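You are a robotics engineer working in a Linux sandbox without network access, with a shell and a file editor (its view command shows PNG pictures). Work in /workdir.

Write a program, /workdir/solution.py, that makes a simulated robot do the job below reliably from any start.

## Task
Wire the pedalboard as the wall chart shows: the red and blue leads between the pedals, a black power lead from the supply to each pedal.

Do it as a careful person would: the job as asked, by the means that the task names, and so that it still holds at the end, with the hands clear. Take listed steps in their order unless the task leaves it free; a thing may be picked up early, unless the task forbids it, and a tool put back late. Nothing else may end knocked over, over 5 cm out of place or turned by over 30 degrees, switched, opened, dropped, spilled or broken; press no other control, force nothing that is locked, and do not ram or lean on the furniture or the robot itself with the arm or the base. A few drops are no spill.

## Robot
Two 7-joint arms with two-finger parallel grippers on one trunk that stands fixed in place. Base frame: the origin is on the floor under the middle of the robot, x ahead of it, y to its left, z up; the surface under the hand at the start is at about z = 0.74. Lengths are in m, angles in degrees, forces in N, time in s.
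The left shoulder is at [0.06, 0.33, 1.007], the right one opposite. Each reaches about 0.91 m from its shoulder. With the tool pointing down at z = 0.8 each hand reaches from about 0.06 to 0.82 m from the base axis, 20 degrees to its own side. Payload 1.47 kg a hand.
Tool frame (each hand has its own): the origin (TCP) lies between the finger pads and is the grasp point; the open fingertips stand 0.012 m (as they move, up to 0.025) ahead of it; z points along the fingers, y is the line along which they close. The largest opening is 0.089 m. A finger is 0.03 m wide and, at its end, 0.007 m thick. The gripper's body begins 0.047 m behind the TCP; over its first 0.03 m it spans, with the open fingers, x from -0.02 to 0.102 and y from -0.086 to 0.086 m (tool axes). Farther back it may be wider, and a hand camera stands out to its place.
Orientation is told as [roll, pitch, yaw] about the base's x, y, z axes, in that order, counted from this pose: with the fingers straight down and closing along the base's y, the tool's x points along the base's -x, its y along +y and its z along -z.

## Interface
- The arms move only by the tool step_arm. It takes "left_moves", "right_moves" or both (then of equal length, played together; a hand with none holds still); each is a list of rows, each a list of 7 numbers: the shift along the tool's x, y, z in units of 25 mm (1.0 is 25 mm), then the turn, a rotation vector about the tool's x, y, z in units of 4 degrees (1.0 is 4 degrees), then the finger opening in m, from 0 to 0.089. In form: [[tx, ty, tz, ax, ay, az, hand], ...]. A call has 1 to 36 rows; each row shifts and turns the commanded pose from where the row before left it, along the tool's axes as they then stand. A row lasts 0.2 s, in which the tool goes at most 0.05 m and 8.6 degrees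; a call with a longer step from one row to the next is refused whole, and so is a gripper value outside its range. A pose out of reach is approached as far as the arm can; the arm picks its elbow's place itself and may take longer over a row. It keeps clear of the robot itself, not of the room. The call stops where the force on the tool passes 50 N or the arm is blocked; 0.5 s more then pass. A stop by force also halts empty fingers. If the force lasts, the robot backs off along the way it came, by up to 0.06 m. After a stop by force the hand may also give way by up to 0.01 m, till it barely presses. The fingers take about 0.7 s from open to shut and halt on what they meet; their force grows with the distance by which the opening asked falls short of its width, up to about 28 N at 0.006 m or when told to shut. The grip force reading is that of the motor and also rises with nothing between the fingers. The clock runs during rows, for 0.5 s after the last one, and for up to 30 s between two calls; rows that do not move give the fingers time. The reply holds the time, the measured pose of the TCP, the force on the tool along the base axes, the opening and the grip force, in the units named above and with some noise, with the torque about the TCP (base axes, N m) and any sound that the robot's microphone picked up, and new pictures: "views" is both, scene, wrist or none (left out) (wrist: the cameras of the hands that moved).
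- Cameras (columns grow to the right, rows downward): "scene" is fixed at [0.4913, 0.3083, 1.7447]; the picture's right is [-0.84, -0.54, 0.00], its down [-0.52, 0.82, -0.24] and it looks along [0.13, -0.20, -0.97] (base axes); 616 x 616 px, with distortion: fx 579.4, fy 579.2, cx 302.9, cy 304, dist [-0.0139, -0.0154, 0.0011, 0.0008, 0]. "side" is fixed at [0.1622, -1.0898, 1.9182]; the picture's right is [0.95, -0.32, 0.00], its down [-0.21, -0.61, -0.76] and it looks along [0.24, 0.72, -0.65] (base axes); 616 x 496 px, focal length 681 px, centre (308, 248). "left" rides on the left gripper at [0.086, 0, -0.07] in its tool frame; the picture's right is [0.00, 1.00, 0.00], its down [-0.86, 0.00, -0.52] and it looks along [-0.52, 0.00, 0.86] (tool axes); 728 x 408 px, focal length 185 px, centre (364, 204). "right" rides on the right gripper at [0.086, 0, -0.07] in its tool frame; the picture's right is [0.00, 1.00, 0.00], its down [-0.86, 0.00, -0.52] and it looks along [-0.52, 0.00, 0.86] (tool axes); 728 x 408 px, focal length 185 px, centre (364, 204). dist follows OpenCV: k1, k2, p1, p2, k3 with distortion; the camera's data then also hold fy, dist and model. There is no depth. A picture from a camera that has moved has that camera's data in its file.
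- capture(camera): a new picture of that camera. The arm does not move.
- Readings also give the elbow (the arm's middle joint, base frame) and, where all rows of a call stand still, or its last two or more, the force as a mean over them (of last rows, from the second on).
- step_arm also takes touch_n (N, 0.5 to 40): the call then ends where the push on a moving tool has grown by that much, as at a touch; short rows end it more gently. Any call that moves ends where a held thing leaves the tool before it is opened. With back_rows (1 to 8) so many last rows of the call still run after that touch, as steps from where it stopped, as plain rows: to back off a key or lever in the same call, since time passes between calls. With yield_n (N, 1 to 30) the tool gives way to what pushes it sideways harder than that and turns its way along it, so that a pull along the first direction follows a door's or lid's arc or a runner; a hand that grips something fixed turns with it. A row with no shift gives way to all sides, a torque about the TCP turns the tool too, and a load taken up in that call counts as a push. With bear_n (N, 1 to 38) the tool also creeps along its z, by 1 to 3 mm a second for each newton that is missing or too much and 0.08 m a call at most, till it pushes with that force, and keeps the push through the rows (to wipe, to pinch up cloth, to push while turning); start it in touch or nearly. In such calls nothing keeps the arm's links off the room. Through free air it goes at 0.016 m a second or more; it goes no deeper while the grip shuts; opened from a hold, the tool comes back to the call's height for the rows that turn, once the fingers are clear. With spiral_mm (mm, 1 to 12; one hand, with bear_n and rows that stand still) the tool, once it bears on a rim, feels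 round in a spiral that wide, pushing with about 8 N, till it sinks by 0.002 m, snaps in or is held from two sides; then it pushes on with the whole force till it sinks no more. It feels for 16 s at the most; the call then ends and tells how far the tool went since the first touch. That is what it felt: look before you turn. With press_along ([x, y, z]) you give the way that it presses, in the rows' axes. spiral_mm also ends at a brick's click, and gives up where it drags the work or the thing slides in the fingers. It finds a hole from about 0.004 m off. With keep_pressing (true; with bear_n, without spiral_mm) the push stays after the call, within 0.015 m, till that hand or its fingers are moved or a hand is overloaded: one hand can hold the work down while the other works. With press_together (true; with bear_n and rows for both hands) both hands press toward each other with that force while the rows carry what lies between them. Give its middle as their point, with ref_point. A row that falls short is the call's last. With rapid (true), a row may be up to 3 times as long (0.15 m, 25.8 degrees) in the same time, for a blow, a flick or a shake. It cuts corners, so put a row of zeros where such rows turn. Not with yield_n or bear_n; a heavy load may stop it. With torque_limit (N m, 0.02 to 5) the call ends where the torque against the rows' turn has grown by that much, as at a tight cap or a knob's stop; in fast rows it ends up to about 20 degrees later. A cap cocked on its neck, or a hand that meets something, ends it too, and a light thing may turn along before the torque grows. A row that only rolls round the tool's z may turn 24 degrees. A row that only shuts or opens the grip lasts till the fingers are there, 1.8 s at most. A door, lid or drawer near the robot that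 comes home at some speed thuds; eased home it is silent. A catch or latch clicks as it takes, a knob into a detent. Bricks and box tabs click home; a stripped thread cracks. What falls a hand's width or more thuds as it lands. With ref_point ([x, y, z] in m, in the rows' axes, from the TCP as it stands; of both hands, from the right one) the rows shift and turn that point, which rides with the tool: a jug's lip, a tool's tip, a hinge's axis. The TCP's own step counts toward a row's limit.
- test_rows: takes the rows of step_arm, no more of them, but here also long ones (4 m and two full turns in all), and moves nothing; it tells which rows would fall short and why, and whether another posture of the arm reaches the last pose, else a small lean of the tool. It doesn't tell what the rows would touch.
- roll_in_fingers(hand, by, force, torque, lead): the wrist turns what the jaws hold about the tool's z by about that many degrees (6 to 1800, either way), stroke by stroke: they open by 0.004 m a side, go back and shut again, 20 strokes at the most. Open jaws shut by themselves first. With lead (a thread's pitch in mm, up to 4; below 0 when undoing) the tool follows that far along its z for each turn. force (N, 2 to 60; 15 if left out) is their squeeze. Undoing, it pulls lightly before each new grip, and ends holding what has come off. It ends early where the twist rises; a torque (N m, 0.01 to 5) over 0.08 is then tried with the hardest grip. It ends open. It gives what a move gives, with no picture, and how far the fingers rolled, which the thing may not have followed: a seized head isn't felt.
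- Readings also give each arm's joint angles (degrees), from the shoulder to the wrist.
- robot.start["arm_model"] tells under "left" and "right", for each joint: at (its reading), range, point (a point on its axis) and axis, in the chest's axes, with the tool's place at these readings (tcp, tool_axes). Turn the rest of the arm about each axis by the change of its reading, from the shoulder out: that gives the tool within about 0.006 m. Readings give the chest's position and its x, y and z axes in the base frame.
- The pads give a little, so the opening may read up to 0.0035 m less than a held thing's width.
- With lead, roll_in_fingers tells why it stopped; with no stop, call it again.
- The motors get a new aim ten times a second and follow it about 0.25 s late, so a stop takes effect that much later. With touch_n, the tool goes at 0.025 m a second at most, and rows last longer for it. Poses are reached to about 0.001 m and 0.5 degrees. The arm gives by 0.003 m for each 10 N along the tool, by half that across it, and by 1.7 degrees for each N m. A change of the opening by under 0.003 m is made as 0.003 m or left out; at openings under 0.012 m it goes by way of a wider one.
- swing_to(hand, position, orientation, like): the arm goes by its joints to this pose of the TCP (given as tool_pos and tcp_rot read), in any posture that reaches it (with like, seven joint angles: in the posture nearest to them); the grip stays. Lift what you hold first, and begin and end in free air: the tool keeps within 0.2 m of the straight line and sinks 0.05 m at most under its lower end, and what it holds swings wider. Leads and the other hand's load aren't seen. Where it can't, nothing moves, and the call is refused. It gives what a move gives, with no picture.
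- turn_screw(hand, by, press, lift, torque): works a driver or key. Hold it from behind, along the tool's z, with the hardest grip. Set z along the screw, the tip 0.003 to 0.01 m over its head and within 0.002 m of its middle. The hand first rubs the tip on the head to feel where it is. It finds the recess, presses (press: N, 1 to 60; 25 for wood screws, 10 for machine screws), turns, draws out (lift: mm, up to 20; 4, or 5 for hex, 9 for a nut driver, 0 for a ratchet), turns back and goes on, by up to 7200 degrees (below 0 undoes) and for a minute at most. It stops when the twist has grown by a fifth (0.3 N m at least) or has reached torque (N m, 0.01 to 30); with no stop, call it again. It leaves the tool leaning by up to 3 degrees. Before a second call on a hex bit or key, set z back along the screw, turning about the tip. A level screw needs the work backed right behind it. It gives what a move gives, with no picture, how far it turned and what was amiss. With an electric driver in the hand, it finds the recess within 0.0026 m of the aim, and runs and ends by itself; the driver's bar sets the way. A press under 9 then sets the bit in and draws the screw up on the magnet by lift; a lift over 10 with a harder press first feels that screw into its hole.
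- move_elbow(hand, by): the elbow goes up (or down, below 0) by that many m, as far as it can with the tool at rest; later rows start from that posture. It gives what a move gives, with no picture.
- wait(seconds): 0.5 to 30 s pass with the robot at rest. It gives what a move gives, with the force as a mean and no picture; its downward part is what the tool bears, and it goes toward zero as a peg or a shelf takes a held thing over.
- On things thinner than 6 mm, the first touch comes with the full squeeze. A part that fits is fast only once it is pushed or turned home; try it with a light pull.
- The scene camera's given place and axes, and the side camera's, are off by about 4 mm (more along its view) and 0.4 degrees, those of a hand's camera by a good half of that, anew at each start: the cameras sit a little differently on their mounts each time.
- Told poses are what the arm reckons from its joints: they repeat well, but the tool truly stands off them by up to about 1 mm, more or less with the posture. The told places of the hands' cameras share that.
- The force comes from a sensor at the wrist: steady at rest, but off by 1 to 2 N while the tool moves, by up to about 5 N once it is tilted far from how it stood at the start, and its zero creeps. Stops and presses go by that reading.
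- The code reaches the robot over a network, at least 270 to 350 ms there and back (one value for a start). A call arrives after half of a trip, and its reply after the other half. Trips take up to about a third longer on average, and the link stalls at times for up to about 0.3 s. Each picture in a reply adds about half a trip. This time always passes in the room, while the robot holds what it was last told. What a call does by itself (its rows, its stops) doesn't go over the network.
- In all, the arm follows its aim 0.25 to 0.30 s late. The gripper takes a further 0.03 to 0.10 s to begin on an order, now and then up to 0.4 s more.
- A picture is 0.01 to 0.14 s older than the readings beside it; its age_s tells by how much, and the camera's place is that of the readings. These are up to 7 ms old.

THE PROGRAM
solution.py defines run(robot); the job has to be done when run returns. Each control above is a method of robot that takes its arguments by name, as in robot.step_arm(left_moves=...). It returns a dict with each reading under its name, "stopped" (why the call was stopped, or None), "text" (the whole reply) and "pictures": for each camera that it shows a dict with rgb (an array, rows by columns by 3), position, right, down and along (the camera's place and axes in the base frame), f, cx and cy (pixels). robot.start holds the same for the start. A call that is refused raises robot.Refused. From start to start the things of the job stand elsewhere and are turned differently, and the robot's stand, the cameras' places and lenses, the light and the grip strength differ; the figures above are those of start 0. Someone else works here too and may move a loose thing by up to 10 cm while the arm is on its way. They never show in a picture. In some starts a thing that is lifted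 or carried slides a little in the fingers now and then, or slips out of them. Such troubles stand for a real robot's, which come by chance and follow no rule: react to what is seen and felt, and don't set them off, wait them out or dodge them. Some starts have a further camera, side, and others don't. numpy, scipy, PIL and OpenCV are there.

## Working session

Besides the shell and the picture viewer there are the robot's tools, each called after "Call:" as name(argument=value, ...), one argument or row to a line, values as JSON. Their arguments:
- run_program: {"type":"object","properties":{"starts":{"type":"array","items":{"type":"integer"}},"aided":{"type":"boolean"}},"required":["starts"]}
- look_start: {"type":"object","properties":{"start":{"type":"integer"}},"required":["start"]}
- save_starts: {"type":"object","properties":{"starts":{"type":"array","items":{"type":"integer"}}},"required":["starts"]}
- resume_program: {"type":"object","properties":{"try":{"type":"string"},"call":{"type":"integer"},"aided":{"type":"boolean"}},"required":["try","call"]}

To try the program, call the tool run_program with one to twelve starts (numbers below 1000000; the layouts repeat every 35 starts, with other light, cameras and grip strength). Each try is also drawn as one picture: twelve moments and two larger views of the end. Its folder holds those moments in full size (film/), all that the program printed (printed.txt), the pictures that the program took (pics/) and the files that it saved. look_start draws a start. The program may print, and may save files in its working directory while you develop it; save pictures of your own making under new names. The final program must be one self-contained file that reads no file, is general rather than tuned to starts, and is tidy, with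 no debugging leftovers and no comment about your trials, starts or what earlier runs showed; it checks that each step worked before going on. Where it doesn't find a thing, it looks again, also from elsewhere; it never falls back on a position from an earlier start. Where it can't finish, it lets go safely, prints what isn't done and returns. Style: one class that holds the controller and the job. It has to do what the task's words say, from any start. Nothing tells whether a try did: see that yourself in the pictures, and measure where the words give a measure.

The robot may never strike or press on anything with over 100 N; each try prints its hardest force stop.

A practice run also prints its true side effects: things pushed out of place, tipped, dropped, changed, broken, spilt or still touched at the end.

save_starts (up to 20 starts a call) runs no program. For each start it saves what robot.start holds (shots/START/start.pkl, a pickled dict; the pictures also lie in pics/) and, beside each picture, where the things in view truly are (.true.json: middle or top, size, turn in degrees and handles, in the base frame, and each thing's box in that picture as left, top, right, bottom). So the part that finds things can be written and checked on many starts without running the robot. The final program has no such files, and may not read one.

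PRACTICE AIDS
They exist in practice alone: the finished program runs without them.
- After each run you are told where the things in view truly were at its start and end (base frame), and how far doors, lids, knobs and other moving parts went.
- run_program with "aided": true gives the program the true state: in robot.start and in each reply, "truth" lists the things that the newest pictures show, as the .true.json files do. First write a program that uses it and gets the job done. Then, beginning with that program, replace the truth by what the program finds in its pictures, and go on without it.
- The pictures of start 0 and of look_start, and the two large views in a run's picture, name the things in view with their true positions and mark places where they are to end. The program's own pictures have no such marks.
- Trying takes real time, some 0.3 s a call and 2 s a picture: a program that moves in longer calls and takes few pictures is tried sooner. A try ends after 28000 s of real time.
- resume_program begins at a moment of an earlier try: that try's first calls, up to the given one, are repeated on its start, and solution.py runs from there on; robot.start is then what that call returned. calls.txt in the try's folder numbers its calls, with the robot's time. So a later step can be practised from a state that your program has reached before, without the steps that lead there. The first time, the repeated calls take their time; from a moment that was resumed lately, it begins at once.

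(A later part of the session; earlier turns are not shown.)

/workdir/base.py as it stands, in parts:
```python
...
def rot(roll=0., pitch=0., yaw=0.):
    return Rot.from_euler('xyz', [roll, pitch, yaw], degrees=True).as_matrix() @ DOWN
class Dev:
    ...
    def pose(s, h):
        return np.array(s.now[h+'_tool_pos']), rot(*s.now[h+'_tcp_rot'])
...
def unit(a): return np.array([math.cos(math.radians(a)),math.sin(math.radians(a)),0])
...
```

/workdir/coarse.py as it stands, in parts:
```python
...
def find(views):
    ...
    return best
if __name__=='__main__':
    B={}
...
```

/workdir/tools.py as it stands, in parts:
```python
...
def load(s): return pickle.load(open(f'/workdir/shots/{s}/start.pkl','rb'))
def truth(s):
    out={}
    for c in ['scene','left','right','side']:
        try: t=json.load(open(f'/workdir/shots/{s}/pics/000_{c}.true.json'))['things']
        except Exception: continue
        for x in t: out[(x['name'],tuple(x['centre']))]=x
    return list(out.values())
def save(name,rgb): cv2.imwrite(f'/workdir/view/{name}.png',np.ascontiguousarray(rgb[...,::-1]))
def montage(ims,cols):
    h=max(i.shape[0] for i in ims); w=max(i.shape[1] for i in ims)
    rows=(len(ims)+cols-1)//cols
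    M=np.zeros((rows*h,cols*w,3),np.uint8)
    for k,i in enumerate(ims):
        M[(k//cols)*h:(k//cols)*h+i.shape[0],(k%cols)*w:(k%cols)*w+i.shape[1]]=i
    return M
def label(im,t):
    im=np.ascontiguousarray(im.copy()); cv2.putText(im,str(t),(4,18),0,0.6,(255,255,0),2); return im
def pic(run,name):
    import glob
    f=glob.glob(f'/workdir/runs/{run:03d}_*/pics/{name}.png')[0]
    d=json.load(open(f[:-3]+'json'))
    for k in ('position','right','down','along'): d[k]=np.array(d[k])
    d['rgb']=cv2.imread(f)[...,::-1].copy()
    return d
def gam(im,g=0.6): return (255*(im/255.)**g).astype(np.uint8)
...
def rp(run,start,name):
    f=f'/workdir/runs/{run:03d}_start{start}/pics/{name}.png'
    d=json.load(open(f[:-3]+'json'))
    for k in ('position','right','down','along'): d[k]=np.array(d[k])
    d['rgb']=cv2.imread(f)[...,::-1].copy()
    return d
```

```bash
cd /workdir; cat > kin.py <<'E'
import numpy as np
from scipy.spatial.transform import Rotation as Rot
from scipy.optimize import least_squares
from base import rot
class Kin:
    def __init__(s,start,h):
        m=start['arm_model'][h]; s.q0=np.array(m['at']); s.ax=np.array(m['axis']); s.ax/=np.linalg.norm(s.ax,axis=1)[:,None]
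        c=np.array(start['chest position']); s.pt=np.array(m['point'])+c; s.tcp=np.array(m['tcp'])+c
        s.R=rot(*start[h+'_tcp_rot']); s.rng=np.array(m['range'])
    def fk(s,q):
        R=np.eye(3); t=np.zeros(3); pts=[]
        for a,p,d in zip(s.ax,s.pt,np.radians(q-s.q0)):
            pts.append(R@p+t)
            r=Rot.from_rotvec(a*d).as_matrix(); t=t+R@(p-r@p); R=R@r
        return R@s.tcp+t,R@s.R,np.array(pts)
    def ik(s,p,R,seed,extra):
        def f(q):
            a,b,pts=s.fk(q)
            return np.r_[(a-p)*1000,np.degrees(Rot.from_matrix(b@R.T).as_rotvec())*3,extra(q,pts),0.002*(q-seed)]
        r=least_squares(f,seed); return r.x,np.abs(r.fun[:7]).max(),s.fk(r.x)[2]
E
python -c "
from kin import *; from tools import *; from base import *
B=pickle.load(open('boards.pkl','rb'))
K=Kin(load(0),'left')
for s in range(35):
    T=truth(s); t=[t for t in T if t['name']=='pedalboard']
    x,y,yaw=(*t[0]['centre'][:2],t[0]['yaw']+90) if t else B[s]
    U=unit(yaw);V=unit(yaw+90); o=''
    for v,back in ((.178,.02),(.178,.07),(.093,.02),(.027,0.08)):
        p=np.array([x,y,.8025])+(-.06-back)*U+v*V
        q,e,pts=K.ik(p,rot(0,0,yaw),np.array([10,30,-10,90,5,60,-170.]),lambda q,pts:q[6]+172)
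        o+=' | ey %.2f ez %.2f J3 %4.0f %s'%(pts[3][1],pts[3][2],q[2],'' if e<.5 else 'X')
    P=[t['centre'][1] for t in T if 'plug' in t['name']]
    cl=[t['centre'][1] for t in T if 'cloth' in t['name']]
    print(s,'%.2f %.2f %3.0f'%(x,y,yaw),'T' if t else ' ','maxplug %.2f'%max(P),o)
"
```

```text
0 0.72 0.09   3   maxplug 0.39  | ey 0.30 ez 1.23 J3   -3  | ey 0.30 ez 1.25 J3   -6  | ey 0.23 ez 1.21 J3  -20  | ey 0.18 ez 1.22 J3  -37 
1 0.67 0.15   1 T maxplug 0.43  | ey 0.36 ez 1.25 J3   16  | ey 0.36 ez 1.27 J3   19  | ey 0.29 ez 1.25 J3   -5  | ey 0.24 ez 1.26 J3  -28 
2 0.60 0.18  -3 T maxplug 0.46  | ey 0.40 ez 1.27 J3   40  | ey 0.40 ez 1.28 J3   58  | ey 0.33 ez 1.28 J3   13  | ey 0.28 ez 1.29 J3  -30 
3 0.78 0.09   9   maxplug 0.42  | ey 0.27 ez 1.20 J3  -16  | ey 0.26 ez 1.23 J3  -19  | ey 0.20 ez 1.17 J3  -32  | ey 0.14 ez 1.17 J3  -48 
4 0.67 0.08  -3 T maxplug 0.43  | ey 0.32 ez 1.24 J3    8  | ey 0.32 ez 1.27 J3    9  | ey 0.26 ez 1.24 J3  -11  | ey 0.21 ez 1.25 J3  -31 
5 0.72 0.17   0 T maxplug 0.43  | ey 0.38 ez 1.22 J3   21  | ey 0.38 ez 1.25 J3   23  | ey 0.31 ez 1.22 J3    3  | ey 0.26 ez 1.25 J3  -14 
6 0.74 0.14  -3 T maxplug 0.41  | ey 0.38 ez 1.20 J3   22  | ey 0.38 ez 1.23 J3   23  | ey 0.31 ez 1.20 J3    6  | ey 0.26 ez 1.23 J3  -10 
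7 0.74 0.12   3 T maxplug 0.42  | ey 0.33 ez 1.22 J3    4  | ey 0.32 ez 1.25 J3    3  | ey 0.26 ez 1.21 J3  -13  | ey 0.20 ez 1.22 J3  -30 
8 0.59 0.14   0   maxplug 0.43  | ey 0.35 ez 1.28 J3   24  | ey 0.35 ez 1.29 J3   48  | ey 0.29 ez 1.28 J3  -14  | ey 0.24 ez 1.28 J3  -56 
9 0.73 0.11   3   maxplug 0.40  | ey 0.32 ez 1.23 J3    2  | ey 0.32 ez 1.25 J3    1  | ey 0.25 ez 1.21 J3  -15  | ey 0.20 ez 1.22 J3  -32 
10 0.69 0.17  -3   maxplug 0.52  | ey 0.40 ez 1.23 J3   28  | ey 0.40 ez 1.25 J3   33  | ey 0.33 ez 1.24 J3   10  | ey 0.28 ez 1.26 J3   -9 
11 0.71 0.11  -8   maxplug 0.41  | ey 0.38 ez 1.21 J3   25  | ey 0.38 ez 1.24 J3   28  | ey 0.31 ez 1.22 J3    9  | ey 0.26 ez 1.25 J3   -7 
12 0.73 0.13   6   maxplug 0.44  | ey 0.32 ez 1.23 J3   -1  | ey 0.31 ez 1.25 J3   -3  | ey 0.25 ez 1.21 J3  -18  | ey 0.19 ez 1.22 J3  -35 
13 0.66 0.14   0   maxplug 0.45  | ey 0.36 ez 1.26 J3   16  | ey 0.35 ez 1.28 J3   21  | ey 0.29 ez 1.26 J3   -6  | ey 0.24 ez 1.27 J3  -32 
14 0.72 0.09   6   maxplug 0.40  | ey 0.28 ez 1.23 J3  -11  | ey 0.28 ez 1.26 J3  -16  | ey 0.22 ez 1.21 J3  -27  | ey 0.16 ez 1.21 J3  -44 
15 0.71 0.16   6 T maxplug 0.40  | ey 0.34 ez 1.24 J3    4  | ey 0.33 ez 1.27 J3    3  | ey 0.27 ez 1.23 J3  -15  | ey 0.21 ez 1.24 J3  -34 
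16 0.73 0.14   0   maxplug 0.44  | ey 0.36 ez 1.21 J3   14  | ey 0.36 ez 1.24 J3   15  | ey 0.29 ez 1.21 J3   -3  | ey 0.24 ez 1.23 J3  -19 
17 0.74 0.16  -3   maxplug 0.40  | ey 0.39 ez 1.20 J3   26  | ey 0.40 ez 1.23 J3   28  | ey 0.33 ez 1.21 J3   10  | ey 0.28 ez 1.24 J3   -6 
18 0.72 0.16  -2   maxplug 0.49  | ey 0.38 ez 1.22 J3   22  | ey 0.38 ez 1.24 J3   24  | ey 0.31 ez 1.22 J3    5  | ey 0.26 ez 1.25 J3  -12 
19 0.62 0.10  -4   maxplug 0.41  | ey 0.35 ez 1.26 J3   19  | ey 0.35 ez 1.28 J3   25  | ey 0.28 ez 1.26 J3   -6  | ey 0.23 ez 1.27 J3  -34 
20 0.66 0.10  -2 T maxplug 0.42  | ey 0.34 ez 1.25 J3   11  | ey 0.34 ez 1.27 J3   13  | ey 0.27 ez 1.25 J3  -10  | ey 0.22 ez 1.26 J3  -33 
21 0.72 0.12   2   maxplug 0.43  | ey 0.33 ez 1.23 J3    7  | ey 0.33 ez 1.25 J3    6  | ey 0.27 ez 1.22 J3  -11  | ey 0.21 ez 1.23 J3  -28 
22 0.72 0.17   5 T maxplug 0.43  | ey 0.35 ez 1.24 J3    8  | ey 0.34 ez 1.26 J3    8  | ey 0.28 ez 1.23 J3  -10  | ey 0.23 ez 1.24 J3  -29 
23 0.71 0.16   3 T maxplug 0.43  | ey 0.36 ez 1.23 J3   12  | ey 0.35 ez 1.26 J3   13  | ey 0.29 ez 1.23 J3   -6  | ey 0.23 ez 1.25 J3  -25 
24 0.73 0.16  14   maxplug 0.42  | ey 0.29 ez 1.24 J3  -15  | ey 0.28 ez 1.26 J3  -21  | ey 0.23 ez 1.21 J3  -31  | ey 0.16 ez 1.21 J3  -48 
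25 0.72 0.10  -3   maxplug 0.39  | ey 0.34 ez 1.22 J3   13  | ey 0.34 ez 1.25 J3   14  | ey 0.27 ez 1.21 J3   -4  | ey 0.22 ez 1.24 J3  -21 
26 0.75 0.17   8   maxplug 0.43  | ey 0.34 ez 1.22 J3    2  | ey 0.33 ez 1.25 J3    1  | ey 0.27 ez 1.21 J3  -14  | ey 0.21 ez 1.22 J3  -31 
27 0.70 0.17  10   maxplug 0.39  | ey 0.32 ez 1.25 J3   -6  | ey 0.31 ez 1.27 J3  -11  | ey 0.25 ez 1.24 J3  -24  | ey 0.19 ez 1.24 J3  -44 
28 0.72 0.15   0 T maxplug 0.42  | ey 0.37 ez 1.22 J3   17  | ey 0.37 ez 1.25 J3   19  | ey 0.30 ez 1.22 J3   -1  | ey 0.25 ez 1.25 J3  -18 
29 0.72 0.15  -2   maxplug 0.40  | ey 0.37 ez 1.22 J3   20  | ey 0.37 ez 1.24 J3   22  | ey 0.31 ez 1.22 J3    3  | ey 0.25 ez 1.24 J3  -14 
30 0.70 0.16   3 T maxplug 0.48  | ey 0.35 ez 1.24 J3   11  | ey 0.35 ez 1.27 J3   12  | ey 0.28 ez 1.24 J3   -8  | ey 0.23 ez 1.25 J3  -29 
31 0.66 0.13   6   maxplug 0.42  | ey 0.31 ez 1.26 J3   -4  | ey 0.31 ez 1.28 J3  -10  | ey 0.25 ez 1.25 J3  -25  | ey 0.19 ez 1.25 J3  -47 
32 0.76 0.13  -9 T maxplug 0.42  | ey 0.40 ez 1.15 J3   36  | ey 0.41 ez 1.20 J3   35  | ey 0.34 ez 1.18 J3   19  | ey 0.29 ez 1.22 J3    5 
33 0.71 0.13   6   maxplug 0.43  | ey 0.32 ez 1.24 J3   -2  | ey 0.31 ez 1.27 J3   -4  | ey 0.25 ez 1.23 J3  -20  | ey 0.19 ez 1.24 J3  -39 
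34 0.71 0.18   0 T maxplug 0.39  | ey 0.39 ez 1.23 J3   22  | ey 0.38 ez 1.25 J3   25  | ey 0.32 ez 1.23 J3    4  | ey 0.27 ez 1.25 J3  -14 
```

```bash
cd /workdir; ls runs/005_start1/pics runs/006_start1/pics runs/007_start1/pics | grep png | tr '\n' ' '; python -c "
from tools import *
import glob
ims=[]
for f in sorted(glob.glob('runs/00[3-7]_start1/pics/*_left.png')):
    if '000_' in f: continue
    im=cv2.imread(f)[...,::-1]
    ims.append(label(cv2.resize(gam(im[130:270,294:434]),None,fx=1.5,fy=1.5,interpolation=cv2.INTER_CUBIC),f[7]+'-'+f.split('/')[-1][:3]))
print(len(ims)); save('a',montage(ims[:42],7))
"
```

```text
026_left.png 026_scene.png 028_left.png 030_left.png 031_left.png 032_left.png 032_scene.png 033_left.png 033_scene.png 034_left.png 035_left.png 039_left.png 039_scene.png 040_left.png 040_right.png 043_left.png 043_right.png 045_left.png 047_left.png 047_right.png 047_scene.png 048_right.png 050_right.png 054_right.png 055_left.png 058_left.png 062_left.png 063_left.png 063_right.png 063_scene.png 064_side.png 000_left.png 000_right.png 000_scene.png 000_side.png 005_left.png 005_right.png 058_right.png 069_right.png 123_left.png 134_left.png 000_left.png 000_right.png 000_scene.png 000_side.png 002_left.png 012_left.png 014_left.png 016_left.png 019_left.png 021_left.png 027_left.png 029_right.png 040_left.png 042_left.png 047_left.png 049_right.png 47
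```

View /workdir/view/a.png

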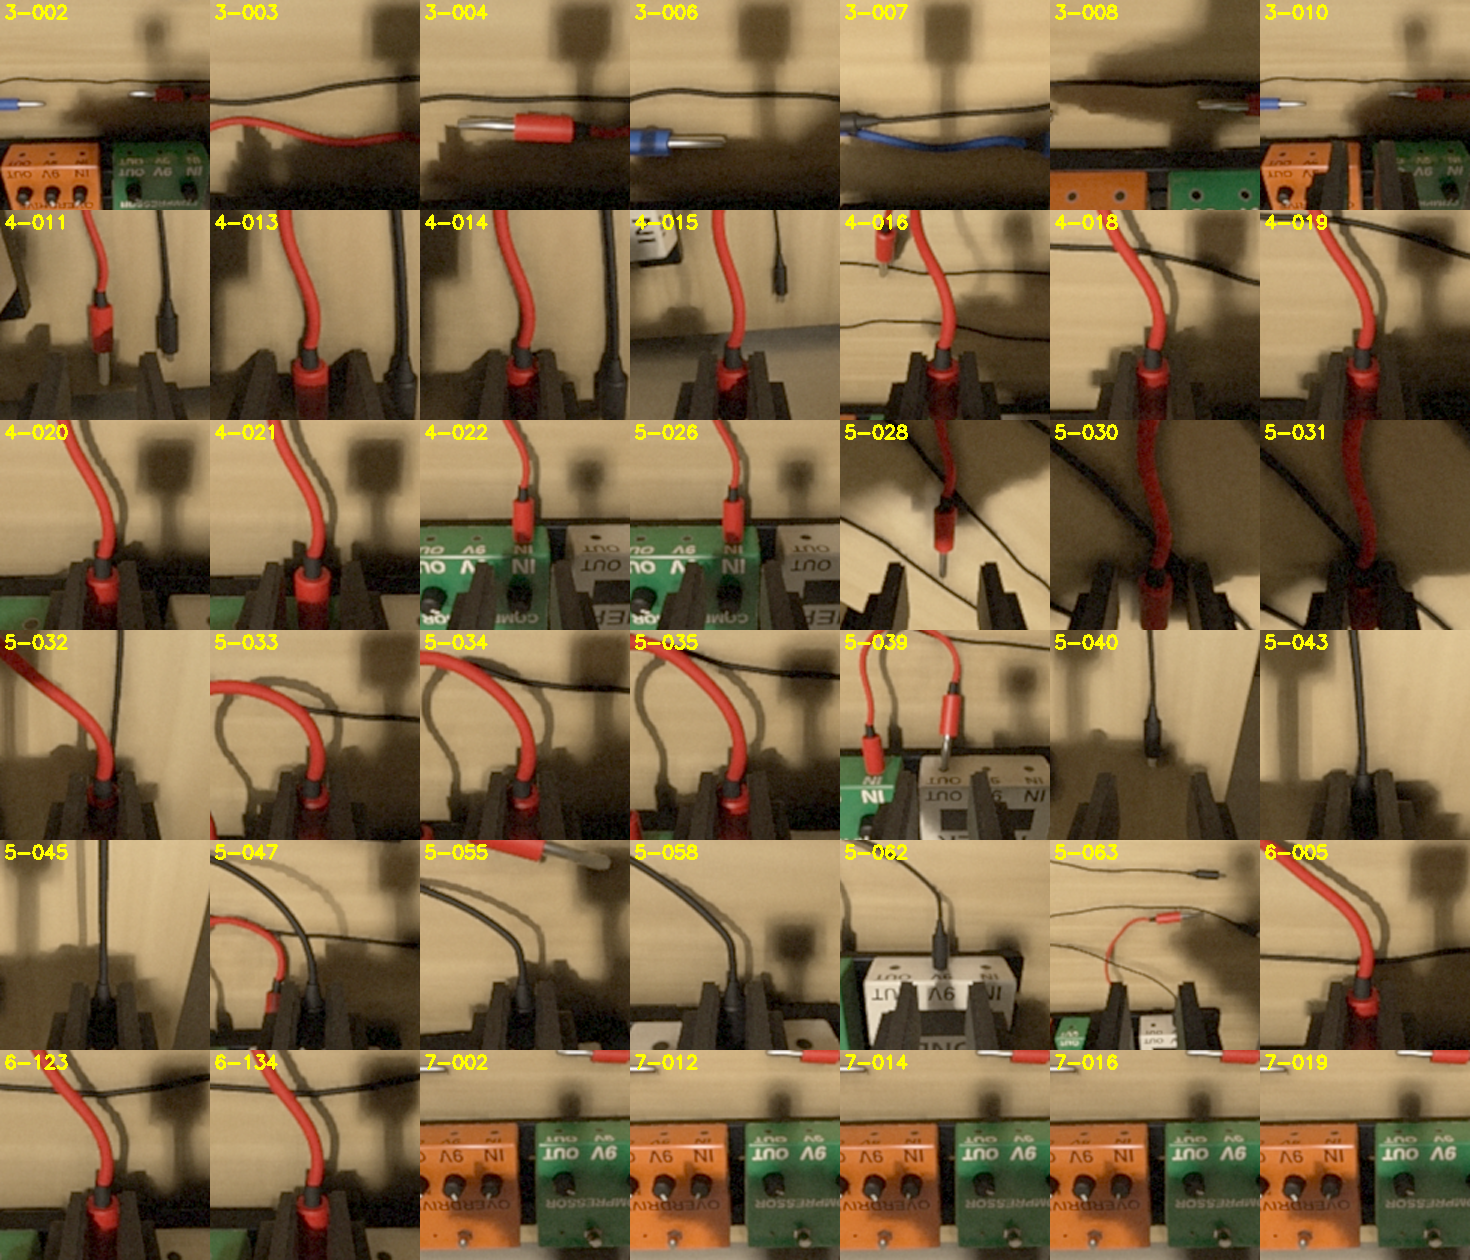

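```bash
cd /workdir; python -c "
from tools import *
ims=[]
for r,n in ((4,'015'),(4,'016'),(4,'018'),(5,'032'),(5,'033'),(5,'034'),(6,'005'),(5,'045'),(5,'055'),(5,'047')):
    c=pic(r,n+'_left'); im=c['rgb']
    ims.append(label(cv2.resize(gam(im[210:340,329:399],0.5),None,fx=3,fy=3,interpolation=cv2.INTER_CUBIC),f'{r}-{n}'))
save('a',montage(ims,5))
"
```

```text
(no output)
```

View /workdir/view/a.png

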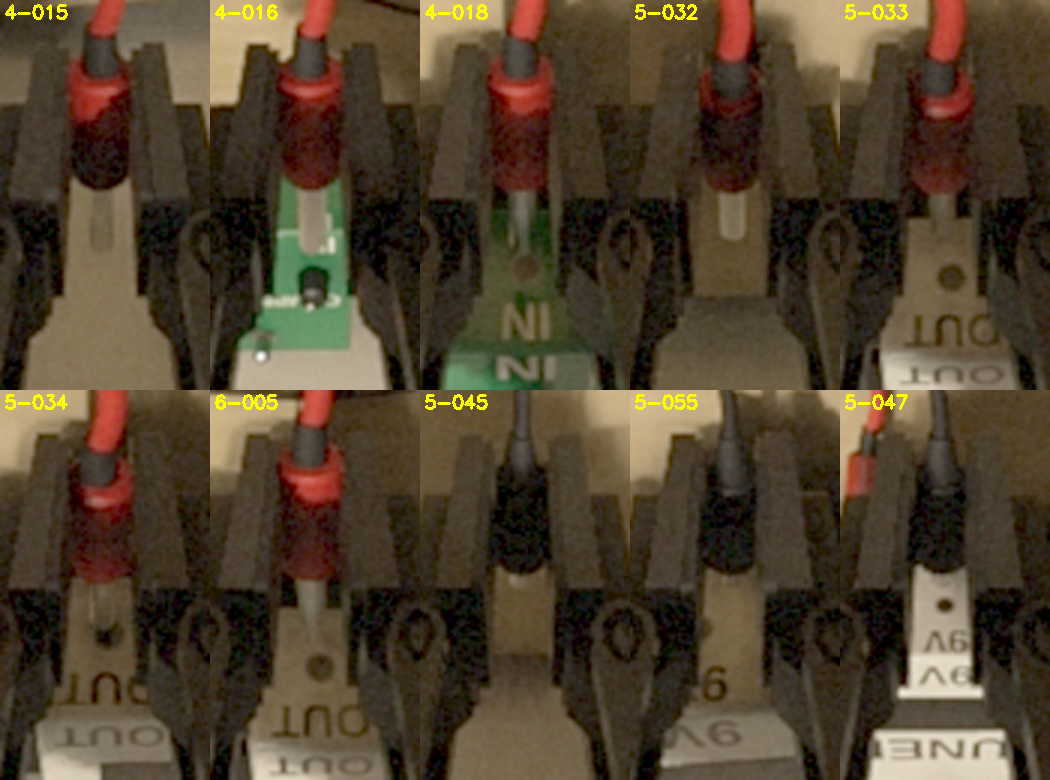

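```bash
cd /workdir; cat > vis.py <<'E'
import math
import numpy as np, cv2
from scipy.spatial.transform import Rotation as Rot
from scipy.optimize import least_squares
def hand_mask(opening,shape=(408,728)):
    """True where the hand's own fingers and body fill its camera's picture."""
    eye=np.array([0.086,0,-0.07]); ax=np.array([[0,1,0],[-0.857,0,-0.515],[-0.515,0,0.857]])
    w=opening/2; tip=0.027-1.6*max(0,opening-0.03)**2*2.2
    m=np.zeros(shape,np.uint8)
    def part(pts):
        q=(np.array(pts)-eye)@ax.T
        px=q[:,:2]/q[:,2:]*184.6+[364,204]
        cv2.fillConvexPoly(m,cv2.convexHull(px.astype(np.int32)),1)
    for s in (1,-1):
        part([[x,s*y,z] for x in (-0.017,0.017) for y,z in ((w-0.002,tip),(w+0.009,tip),(w+0.021,tip-0.046),(w-0.002,tip-0.046))])
        part([[x,s*y,z] for x in (-0.017,0.017) for y,z in ((w+0.021,tip-0.046),(w+0.036,tip-0.058),(0.066+0.3*w,-0.06),(w*0.5,-0.06),(w+0.002,tip-0.046))])
    cv2.ellipse(m,(364,408),(245,72),0,0,360,1,-1)
    return m>0
E
python -c "
from tools import *; from vis import *
ims=[]
for c,w in ((rp(8,38,'001_left'),0.089),(rp(8,38,'003_left'),0.026),(pic(4,'016_left'),0.014),(pic(5,'028_left'),0.05)):
    im=gam(c['rgb']); m=hand_mask(w).astype('u1'); e=cv2.morphologyEx(m,cv2.MORPH_GRADIENT,np.ones((2,2)))>0; im[e]=(0,255,255); ims.append(im[190:])
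save('a',montage(ims,2))
"
```

```text
(no output)
```

View /workdir/view/a.png

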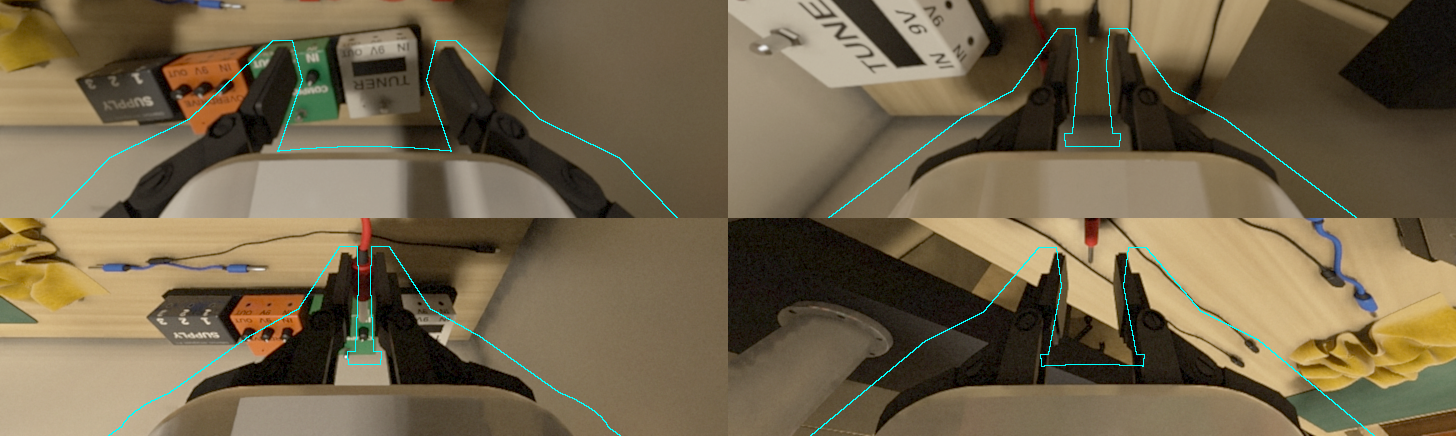

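```bash
cd /workdir; cat > vis.py <<'E'
import math
import numpy as np, cv2
from scipy.spatial.transform import Rotation as Rot
from scipy.optimize import least_squares
from scipy.ndimage import map_coordinates
TABLE=0.74
def hand_mask(opening,shape=(408,728)):
    g=opening*810
    side=np.array([(0,408),(0,335),(1.1*g-5,335),(0.9*g-5,270),(g-5,220),(g+20,220),(g+62,285),(0.6*g+175,345),(270,408)])
    m=np.ones(shape,np.uint8)
    for s in (1,-1): cv2.fillPoly(m,[(side*[s,1]+[364,0]).astype(np.int32)],0)
    return m.astype('f4')
def make_view(name,c,opening=0.089):
    v=dict(name=name,rgb=c['rgb'].astype('f4'),eye=np.array(c['position'],float),axes=np.array([c['right'],c['down'],c['along']],float),
           f=np.array([c['f'],c.get('fy',c['f'])]),centre=np.array([c['cx'],c['cy']])-0.5,dist=c.get('dist'))
    v['free']=hand_mask(opening) if name in('left','right') else np.ones(c['rgb'].shape[:2],'f4')
    return v
def camera(v,off):
    return v['eye']+off[:3]@v['axes'], Rot.from_rotvec(off[3:]).as_matrix()@v['axes']
def project(v,P,off=np.zeros(6)):
    eye,axes=camera(v,off)
    q=(np.asarray(P)-eye)@axes.T
    xy=q[...,:2]/np.maximum(q[...,2:],1e-3)
    if v['dist'] is not None:
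        r2=np.minimum((xy**2).sum(-1,keepdims=True),1); xy=xy*(1+v['dist'][0]*r2+v['dist'][1]*r2**2)
    return xy*v['f']+v['centre']
def sample(img,px):
    return map_coordinates(img,[px[...,1],px[...,0]],order=1)
def place(pose,P):
    c,s=math.cos(pose[2]),math.sin(pose[2])
    return np.asarray(P)@np.array([[c,s,0],[-s,c,0],[0,0,1]])+[pose[0],pose[1],TABLE]
# dims: 8 v edges, front, back, bottom, top, supply front, supply top, supply back
DIMS=np.array([.128,.228,.010,.110,-.108,-.008,-.238,-.128,-.060,.058,.022,.063,-.06,.063,.058])
TINT=np.array([[-0.3,0,1],[-1,1,0],[1,-1.3,0],[-1,0,0.3]],'f4')
def boxes(d):
    return [np.array([[d[8] if k<3 else d[12],d[2*k],d[10]],[d[9] if k<3 else d[14],d[2*k+1],d[11] if k<3 else d[13]]]) for k in range(4)]
def outline(B,eye,units):
    """silhouette probes: unit, fractions within its box, edge axis"""
    out=[]
    for k in units:
        lo,hi=B[k]; facing=np.array([eye<lo,eye>hi])
        for a in range(3):
            b,c=(a+1)%3,(a+2)%3
            for i in (0,1):
                for j in (0,1):
                    if facing[i,b]!=facing[j,c]:
                        n=int((hi[a]-lo[a])/0.008)
                        fr=np.zeros((n,3)); fr[:,a]=(np.arange(n)+1)/(n+1); fr[:,b]=i; fr[:,c]=j
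                        out+= [(k,*f,a) for f in fr]
    o=np.array(out); k=o[:,0].astype(int); Bn=np.array(B)
    P=Bn[k,0]+o[:,1:4]*(Bn[k,1]-Bn[k,0]); ok=np.ones(len(P),bool)
    for m,(lo,hi) in enumerate(B):
        t0=(lo-0.002-P)/(eye-P); t1=(hi+0.002-P)/(eye-P)
        ok&=(k==m)|(np.minimum(t0,t1).max(1)>np.maximum(t0,t1).min(1))|(np.maximum(t0,t1).min(1)<0)
    return k[ok],o[ok,1:4],o[ok,4].astype(int)
def find_edges(img,free,px,n,reach):
    """where along each outward normal the map falls most steeply"""
    s=np.arange(-reach-1,reach+1.01,0.5); t=n@[[0,1],[-1,0]]
    line=px[:,None]+s[:,None]*n[:,None]
    prof=sum(sample(img,line+k*t[:,None]) for k in (-1.5,0,1.5))/3
    fall=prof[:,:-4]-prof[:,4:]; s=s[2:-2]
    i=np.argmax(fall*np.exp(-0.5*(s/reach)**2),1).clip(1,len(s)-2); r=np.arange(len(i))
    a,b,c=fall[r,i-1],fall[r,i],fall[r,i+1]
    shift=s[i]+0.25*(a-c)/np.minimum(a-2*b+c,-1e-6)
    good=(b>=a)&(b>=c)&(b>4)&(sample(free,line).min(1)>0.99)
    return px+shift[:,None]*n,np.where(good,b/(b+12),0)
def probes(v,pose,off,d,reach,units):
    B=boxes(d); Bn=np.array(B); eye,axes=camera(v,off)
    c,s=math.cos(pose[2]),math.sin(pose[2]); e=(eye-[pose[0],pose[1],TABLE])@np.array([[c,-s,0],[s,c,0],[0,0,1]])
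    k,fr,a=outline(B,e,units); P=Bn[k,0]+fr*(Bn[k,1]-Bn[k,0])
    px=project(v,place(pose,P),off); t=project(v,place(pose,P+1e-3*np.eye(3)[a]),off)-px
    n=t@[[0,1],[-1,0]]/np.maximum(np.linalg.norm(t,axis=1,keepdims=True),1e-9)
    n*=np.sign(((px-project(v,place(pose,P+0.02*(Bn[k].mean(1)-P)),off))*n).sum(1))[:,None]
    depth=(place(pose,P)-eye)@axes[2]
    hit=px.copy(); w=np.zeros(len(px))
    for m in units:
        i=(k==m)&(depth>0.04)
        if i.any():
            key='m%d'%m
            if key not in v: v[key]=cv2.GaussianBlur(v['rgb']@TINT[m],(0,0),0.7)
            r=max(2.5,reach*v['f'][0]/np.median(depth[i]))
            hit[i],w[i]=find_edges(v[key],v['free'],px[i],n[i],r)
    g=w>0
    return k[g],fr[g],hit[g],n[g],w[g]
def fit(views,pose,offs,reaches=(0.016,0.012,0.008,0.005,0.003,0.002,0.002),d=DIMS,units=(0,1,2),free_dims=(),sig=np.array([.0025,.0025,.0035,.004,.004,.004])):
    names=sorted({v['name'] for v in views}); fd=list(free_dims)
    x=np.r_[pose,np.concatenate([offs[n] for n in names]),d[fd]]; x0=x.copy()
    def un(x):
        dd=d.copy(); dd[fd]=x[3+6*len(names):]
        return x[:3],{n:x[3+6*i:9+6*i] for i,n in enumerate(names)},dd
    for reach in reaches:
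        p,o,dd=un(x); M=[probes(v,p,o[v['name']],dd,reach,units) for v in views]
        def res(x):
            p,o,dd=un(x); Bn=np.array(boxes(dd))
            return np.concatenate([((project(v,place(p,Bn[k,0]+fr*(Bn[k,1]-Bn[k,0])),o[v['name']])-hit)*n).sum(1) for v,(k,fr,hit,n,w) in zip(views,M)])
        w=np.concatenate([m[4] for m in M]); r=res(x)
        J=np.stack([(res(x+1e-5*e)-r)/1e-5 for e in np.eye(len(x))],1)
        prior=np.r_[0,0,0,np.tile(1/sig**2,len(names))*(1 if reach<0.006 else 100),np.ones(len(fd))/0.003**2]
        dx=np.zeros(len(x))
        for it in range(8):
            W=0.5*w/(1+((r+J@dx)/max(0.5,reach*150))**2)
            dx=-np.linalg.solve(J.T@(W[:,None]*J)+np.diag(prior+1e-3),J.T@(W*r)+prior*(x-x0))
        x=x+dx
    r=res(x)
    return (*un(x),r,M)
def draw(v,pose,off,d=DIMS,M=None,z=2):
    im=np.ascontiguousarray(cv2.resize((255*(v['rgb']/255)**0.6).astype('u1'),None,fx=z,fy=z,interpolation=cv2.INTER_CUBIC))
    k,fr,hit,n,w=M; Bn=np.array(boxes(d)); px=project(v,place(pose,Bn[k,0]+fr*(Bn[k,1]-Bn[k,0])),off)
    for a,b in zip(px,hit):
        e=np.linalg.norm(a-b); cv2.circle(im,tuple(int(q) for q in (b+.5)*z),1,(0,255,255) if e<0.8 else (255,0,255),-1)
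    return im
E
cat > t1.py <<'E'
from tools import *; from vis import *; import coarse,sys,time,glob
def views(s):
    out=[]
    for f in sorted(glob.glob(f'runs/008_start{s}/pics/00[1-9]_*t.png')):
        n=f.split('/')[-1][:-4]; out.append(make_view(n[4:],rp(8,s,n),0.089 if int(n[:3])<3 else 0.026)); out[-1]['id']=n
    return out
if __name__=='__main__':
  D=[]
  for s in (35,37,38,42,45,52,53,57,61,64,66,67):
    b=coarse.find([rp(8,s,'001_left'),rp(8,s,'001_right')]); V=views(s); t=time.time()
    offs={'left':np.zeros(6),'right':np.zeros(6)}
    p,o,d,r,M=fit(V[:4],np.r_[b[1:3],np.radians(b[3])],offs)
    p,o,d,r,M=fit(V,p,offs,reaches=(0.005,0.004,0.003,0.002,0.002),units=(0,1,2,3),free_dims=[0,1,3,4,5,6,7,9,10,11,12,13,14])
    T=[t for r_ in json.load(open(f'runs/008_start{s}/log.json')) for t in r_['truth'] if t['name']=='pedalboard'][0]
    print(s,np.round(b[1:],3),np.round(p[:2],4),round(np.degrees(p[2]),2),T['centre'][:2],T['yaw']+90,'n',len(r),'med %.2f'%np.median(abs(r)),np.round(o['left']*1e3,1),np.round(o['right']*1e3,1),'%.1fs'%(time.time()-t))
    D.append(d)
    if s==38: save('a',montage([draw(v,p,o[v['name']],d,m)[200:] for v,m in zip(V,M) if v['id'] in('002_left','003_left')],1))
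  np.set_printoptions(linewidth=200,suppress=True); print(np.round(np.array(D)*1e3,1)); print(np.round(np.median(D,0)*1e3,1))
E
python t1.py
```

```text
35 [ 0.705  0.09  -7.5  ] [0.7248 0.0901] 2.72 [0.727, 0.089] 3.0 n 744 med 0.18 [ 1.5  2.3  2.4  3.  -0.8 -0.4] [-0.9 -1.2  0.5 -1.5  0.9  3.2] 0.5s
37 [  0.58    0.185 -12.   ] [0.5975 0.18  ] -3.12 [0.6, 0.177] -3.0 n 691 med 0.21 [-1.7 -0.5  0.9 -0.8  2.   1.1] [ 0.1 -0.4 -1.8 -0.1 -0.1  1.1] 0.4s
38 [ 0.725  0.095 24.   ] [0.7166 0.0889] 20.76 [0.771, 0.1] 7.0 n 73 med 0.28 [ 0.1 -0.4 -0.1  0.  -0.1 -0.1] [-0.2  0.5 -0.7  0.2 -0.5 -0.4] 0.4s
42 [ 0.72  0.13 -9.  ] [0.738 0.125] 3.4 [0.739, 0.123] 3.0 n 704 med 0.16 [-2.7  2.1 -1.4 -0.1  2.9  2.8] [-0.2  1.1  4.   1.1 -1.3 -1. ] 0.4s
45 [  0.67    0.185 -10.5  ] [0.6921 0.1752] -1.7 [0.694, 0.172] -2.0 n 631 med 0.24 [-0.4  0.9 -3.2 -0.4  2.7  0.8] [ 0.6  0.1  3.5 -1.7  2.1  1.3] 0.4s
52 [ 0.715  0.165 -1.5  ] [0.7237 0.1635] -1.1 [0.748, 0.163] -1.0 n 422 med 0.20 [ 1.1  0.9 -0.9  0.8  1.   1.1] [-1.1 -0.2  1.1  0.4  2.  -0.7] 0.4s
53 [ 0.72  0.17 -9.  ] [0.7344 0.1649] -0.41 [0.738, 0.161] -1.0 n 782 med 0.21 [ 0.   0.2 -2.5 -0.5 -1.6  2.6] [-1.3 -0.3  3.9  0.5  2.6 -1.1] 0.4s
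57 [0.68  0.165 3.   ] [0.7057 0.1673] 4.86 [0.718, 0.166] 5.0 n 515 med 0.20 [ 1.   0.8 -0.6  2.6 -1.2 -1.8] [ 1.2  1.4 -2.3 -1.1  0.7  0.7] 0.4s
61 [0.745 0.175 3.   ] [0.7566 0.1713] 8.58 [0.759, 0.17] 9.0 n 467 med 0.25 [ 0.1  1.7  0.9  0.5  2.  -1. ] [-0.5  0.3  1.6  0.3  1.8 -1.5] 0.4s
64 [ 0.71   0.155 -9.   ] [0.728  0.1539] -0.08 [0.73, 0.152] 0.0 n 490 med 0.16 [ 0.1  0.5 -0.3  2.5  1.  -1.8] [ 0.9  1.3 -0.9  1.7  0.1 -0.7] 0.4s
66 [ 0.655  0.14  -7.5  ] [0.6596 0.1333] -5.77 [0.668, 0.136] 7.0 n 231 med 0.37 [ 0.5 -0.3 -0.3  0.5 -0.3 -0.5] [0.3 0.4 0.6 0.  0.7 0.9] 0.4s
67 [ 0.745  0.145 -9.   ] [0.7605 0.1387] -8.91 [0.762, 0.134] -9.0 n 679 med 0.19 [ 0.9  0.3 -0.5  0.5  1.5 -3. ] [ 2.1  1.2 -1.1 -1.4  0.8  3.6] 0.4s
[[ 127.6  229.2   10.   110.2 -108.7   -8.1 -236.1 -128.1  -60.    54.1   24.9   62.5  -59.6   62.5   58. ]
 [ 126.6  227.9   10.   109.7 -108.2   -7.1 -236.6 -127.2  -60.    53.9   25.    62.4  -58.5   61.4   58. ]
 [ 128.7  227.7   10.   109.9 -107.4   -8.  -238.5 -128.1  -60.    57.7   21.3   63.   -60.1   63.2   57.9]
 [ 127.4  229.3   10.   109.4 -109.1   -8.2 -237.2 -129.5  -60.    54.7   23.8   61.6  -59.4   62.4   57.9]
 [ 127.4  230.1   10.   110.  -108.4   -7.9 -236.1 -128.4  -60.    54.9   24.3   61.6  -58.5   61.5   58. ]
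 [ 129.8  227.1   10.   109.7 -108.7   -8.3 -236.3 -128.7  -60.    57.4   24.2   62.   -59.7   61.8   57.5]
 [ 127.1  228.6   10.   110.2 -109.2   -8.2 -236.2 -129.2  -60.    55.    24.    61.1  -59.8   62.5   57.9]
 [ 126.6  228.4   10.   109.  -106.5   -7.8 -235.8 -128.2  -60.    59.4   19.3   62.6  -64.5   61.7   58. ]
 [ 127.8  228.7   10.   110.8 -107.6   -8.3 -235.4 -129.9  -60.    54.3   24.4   62.   -59.7   62.5   58. ]
 [ 127.2  227.6   10.   109.9 -108.4   -7.7 -236.4 -129.3  -60.    53.9   24.6   61.9  -59.1   61.5   57.8]
 [ 127.8  228.6   10.   109.6 -108.1   -9.4 -237.3 -128.3  -60.    57.5   22.5   62.7  -59.4   62.7   58.2]
 [ 127.5  229.8   10.   112.1 -108.5   -7.7 -236.9 -129.8  -60.    55.    23.2   60.6  -58.3   61.8   58.7]]
[ 127.5  228.6   10.   109.9 -108.4   -8.  -236.4 -128.6  -60.    54.9   24.1   62.   -59.5   62.1   58. ]
```

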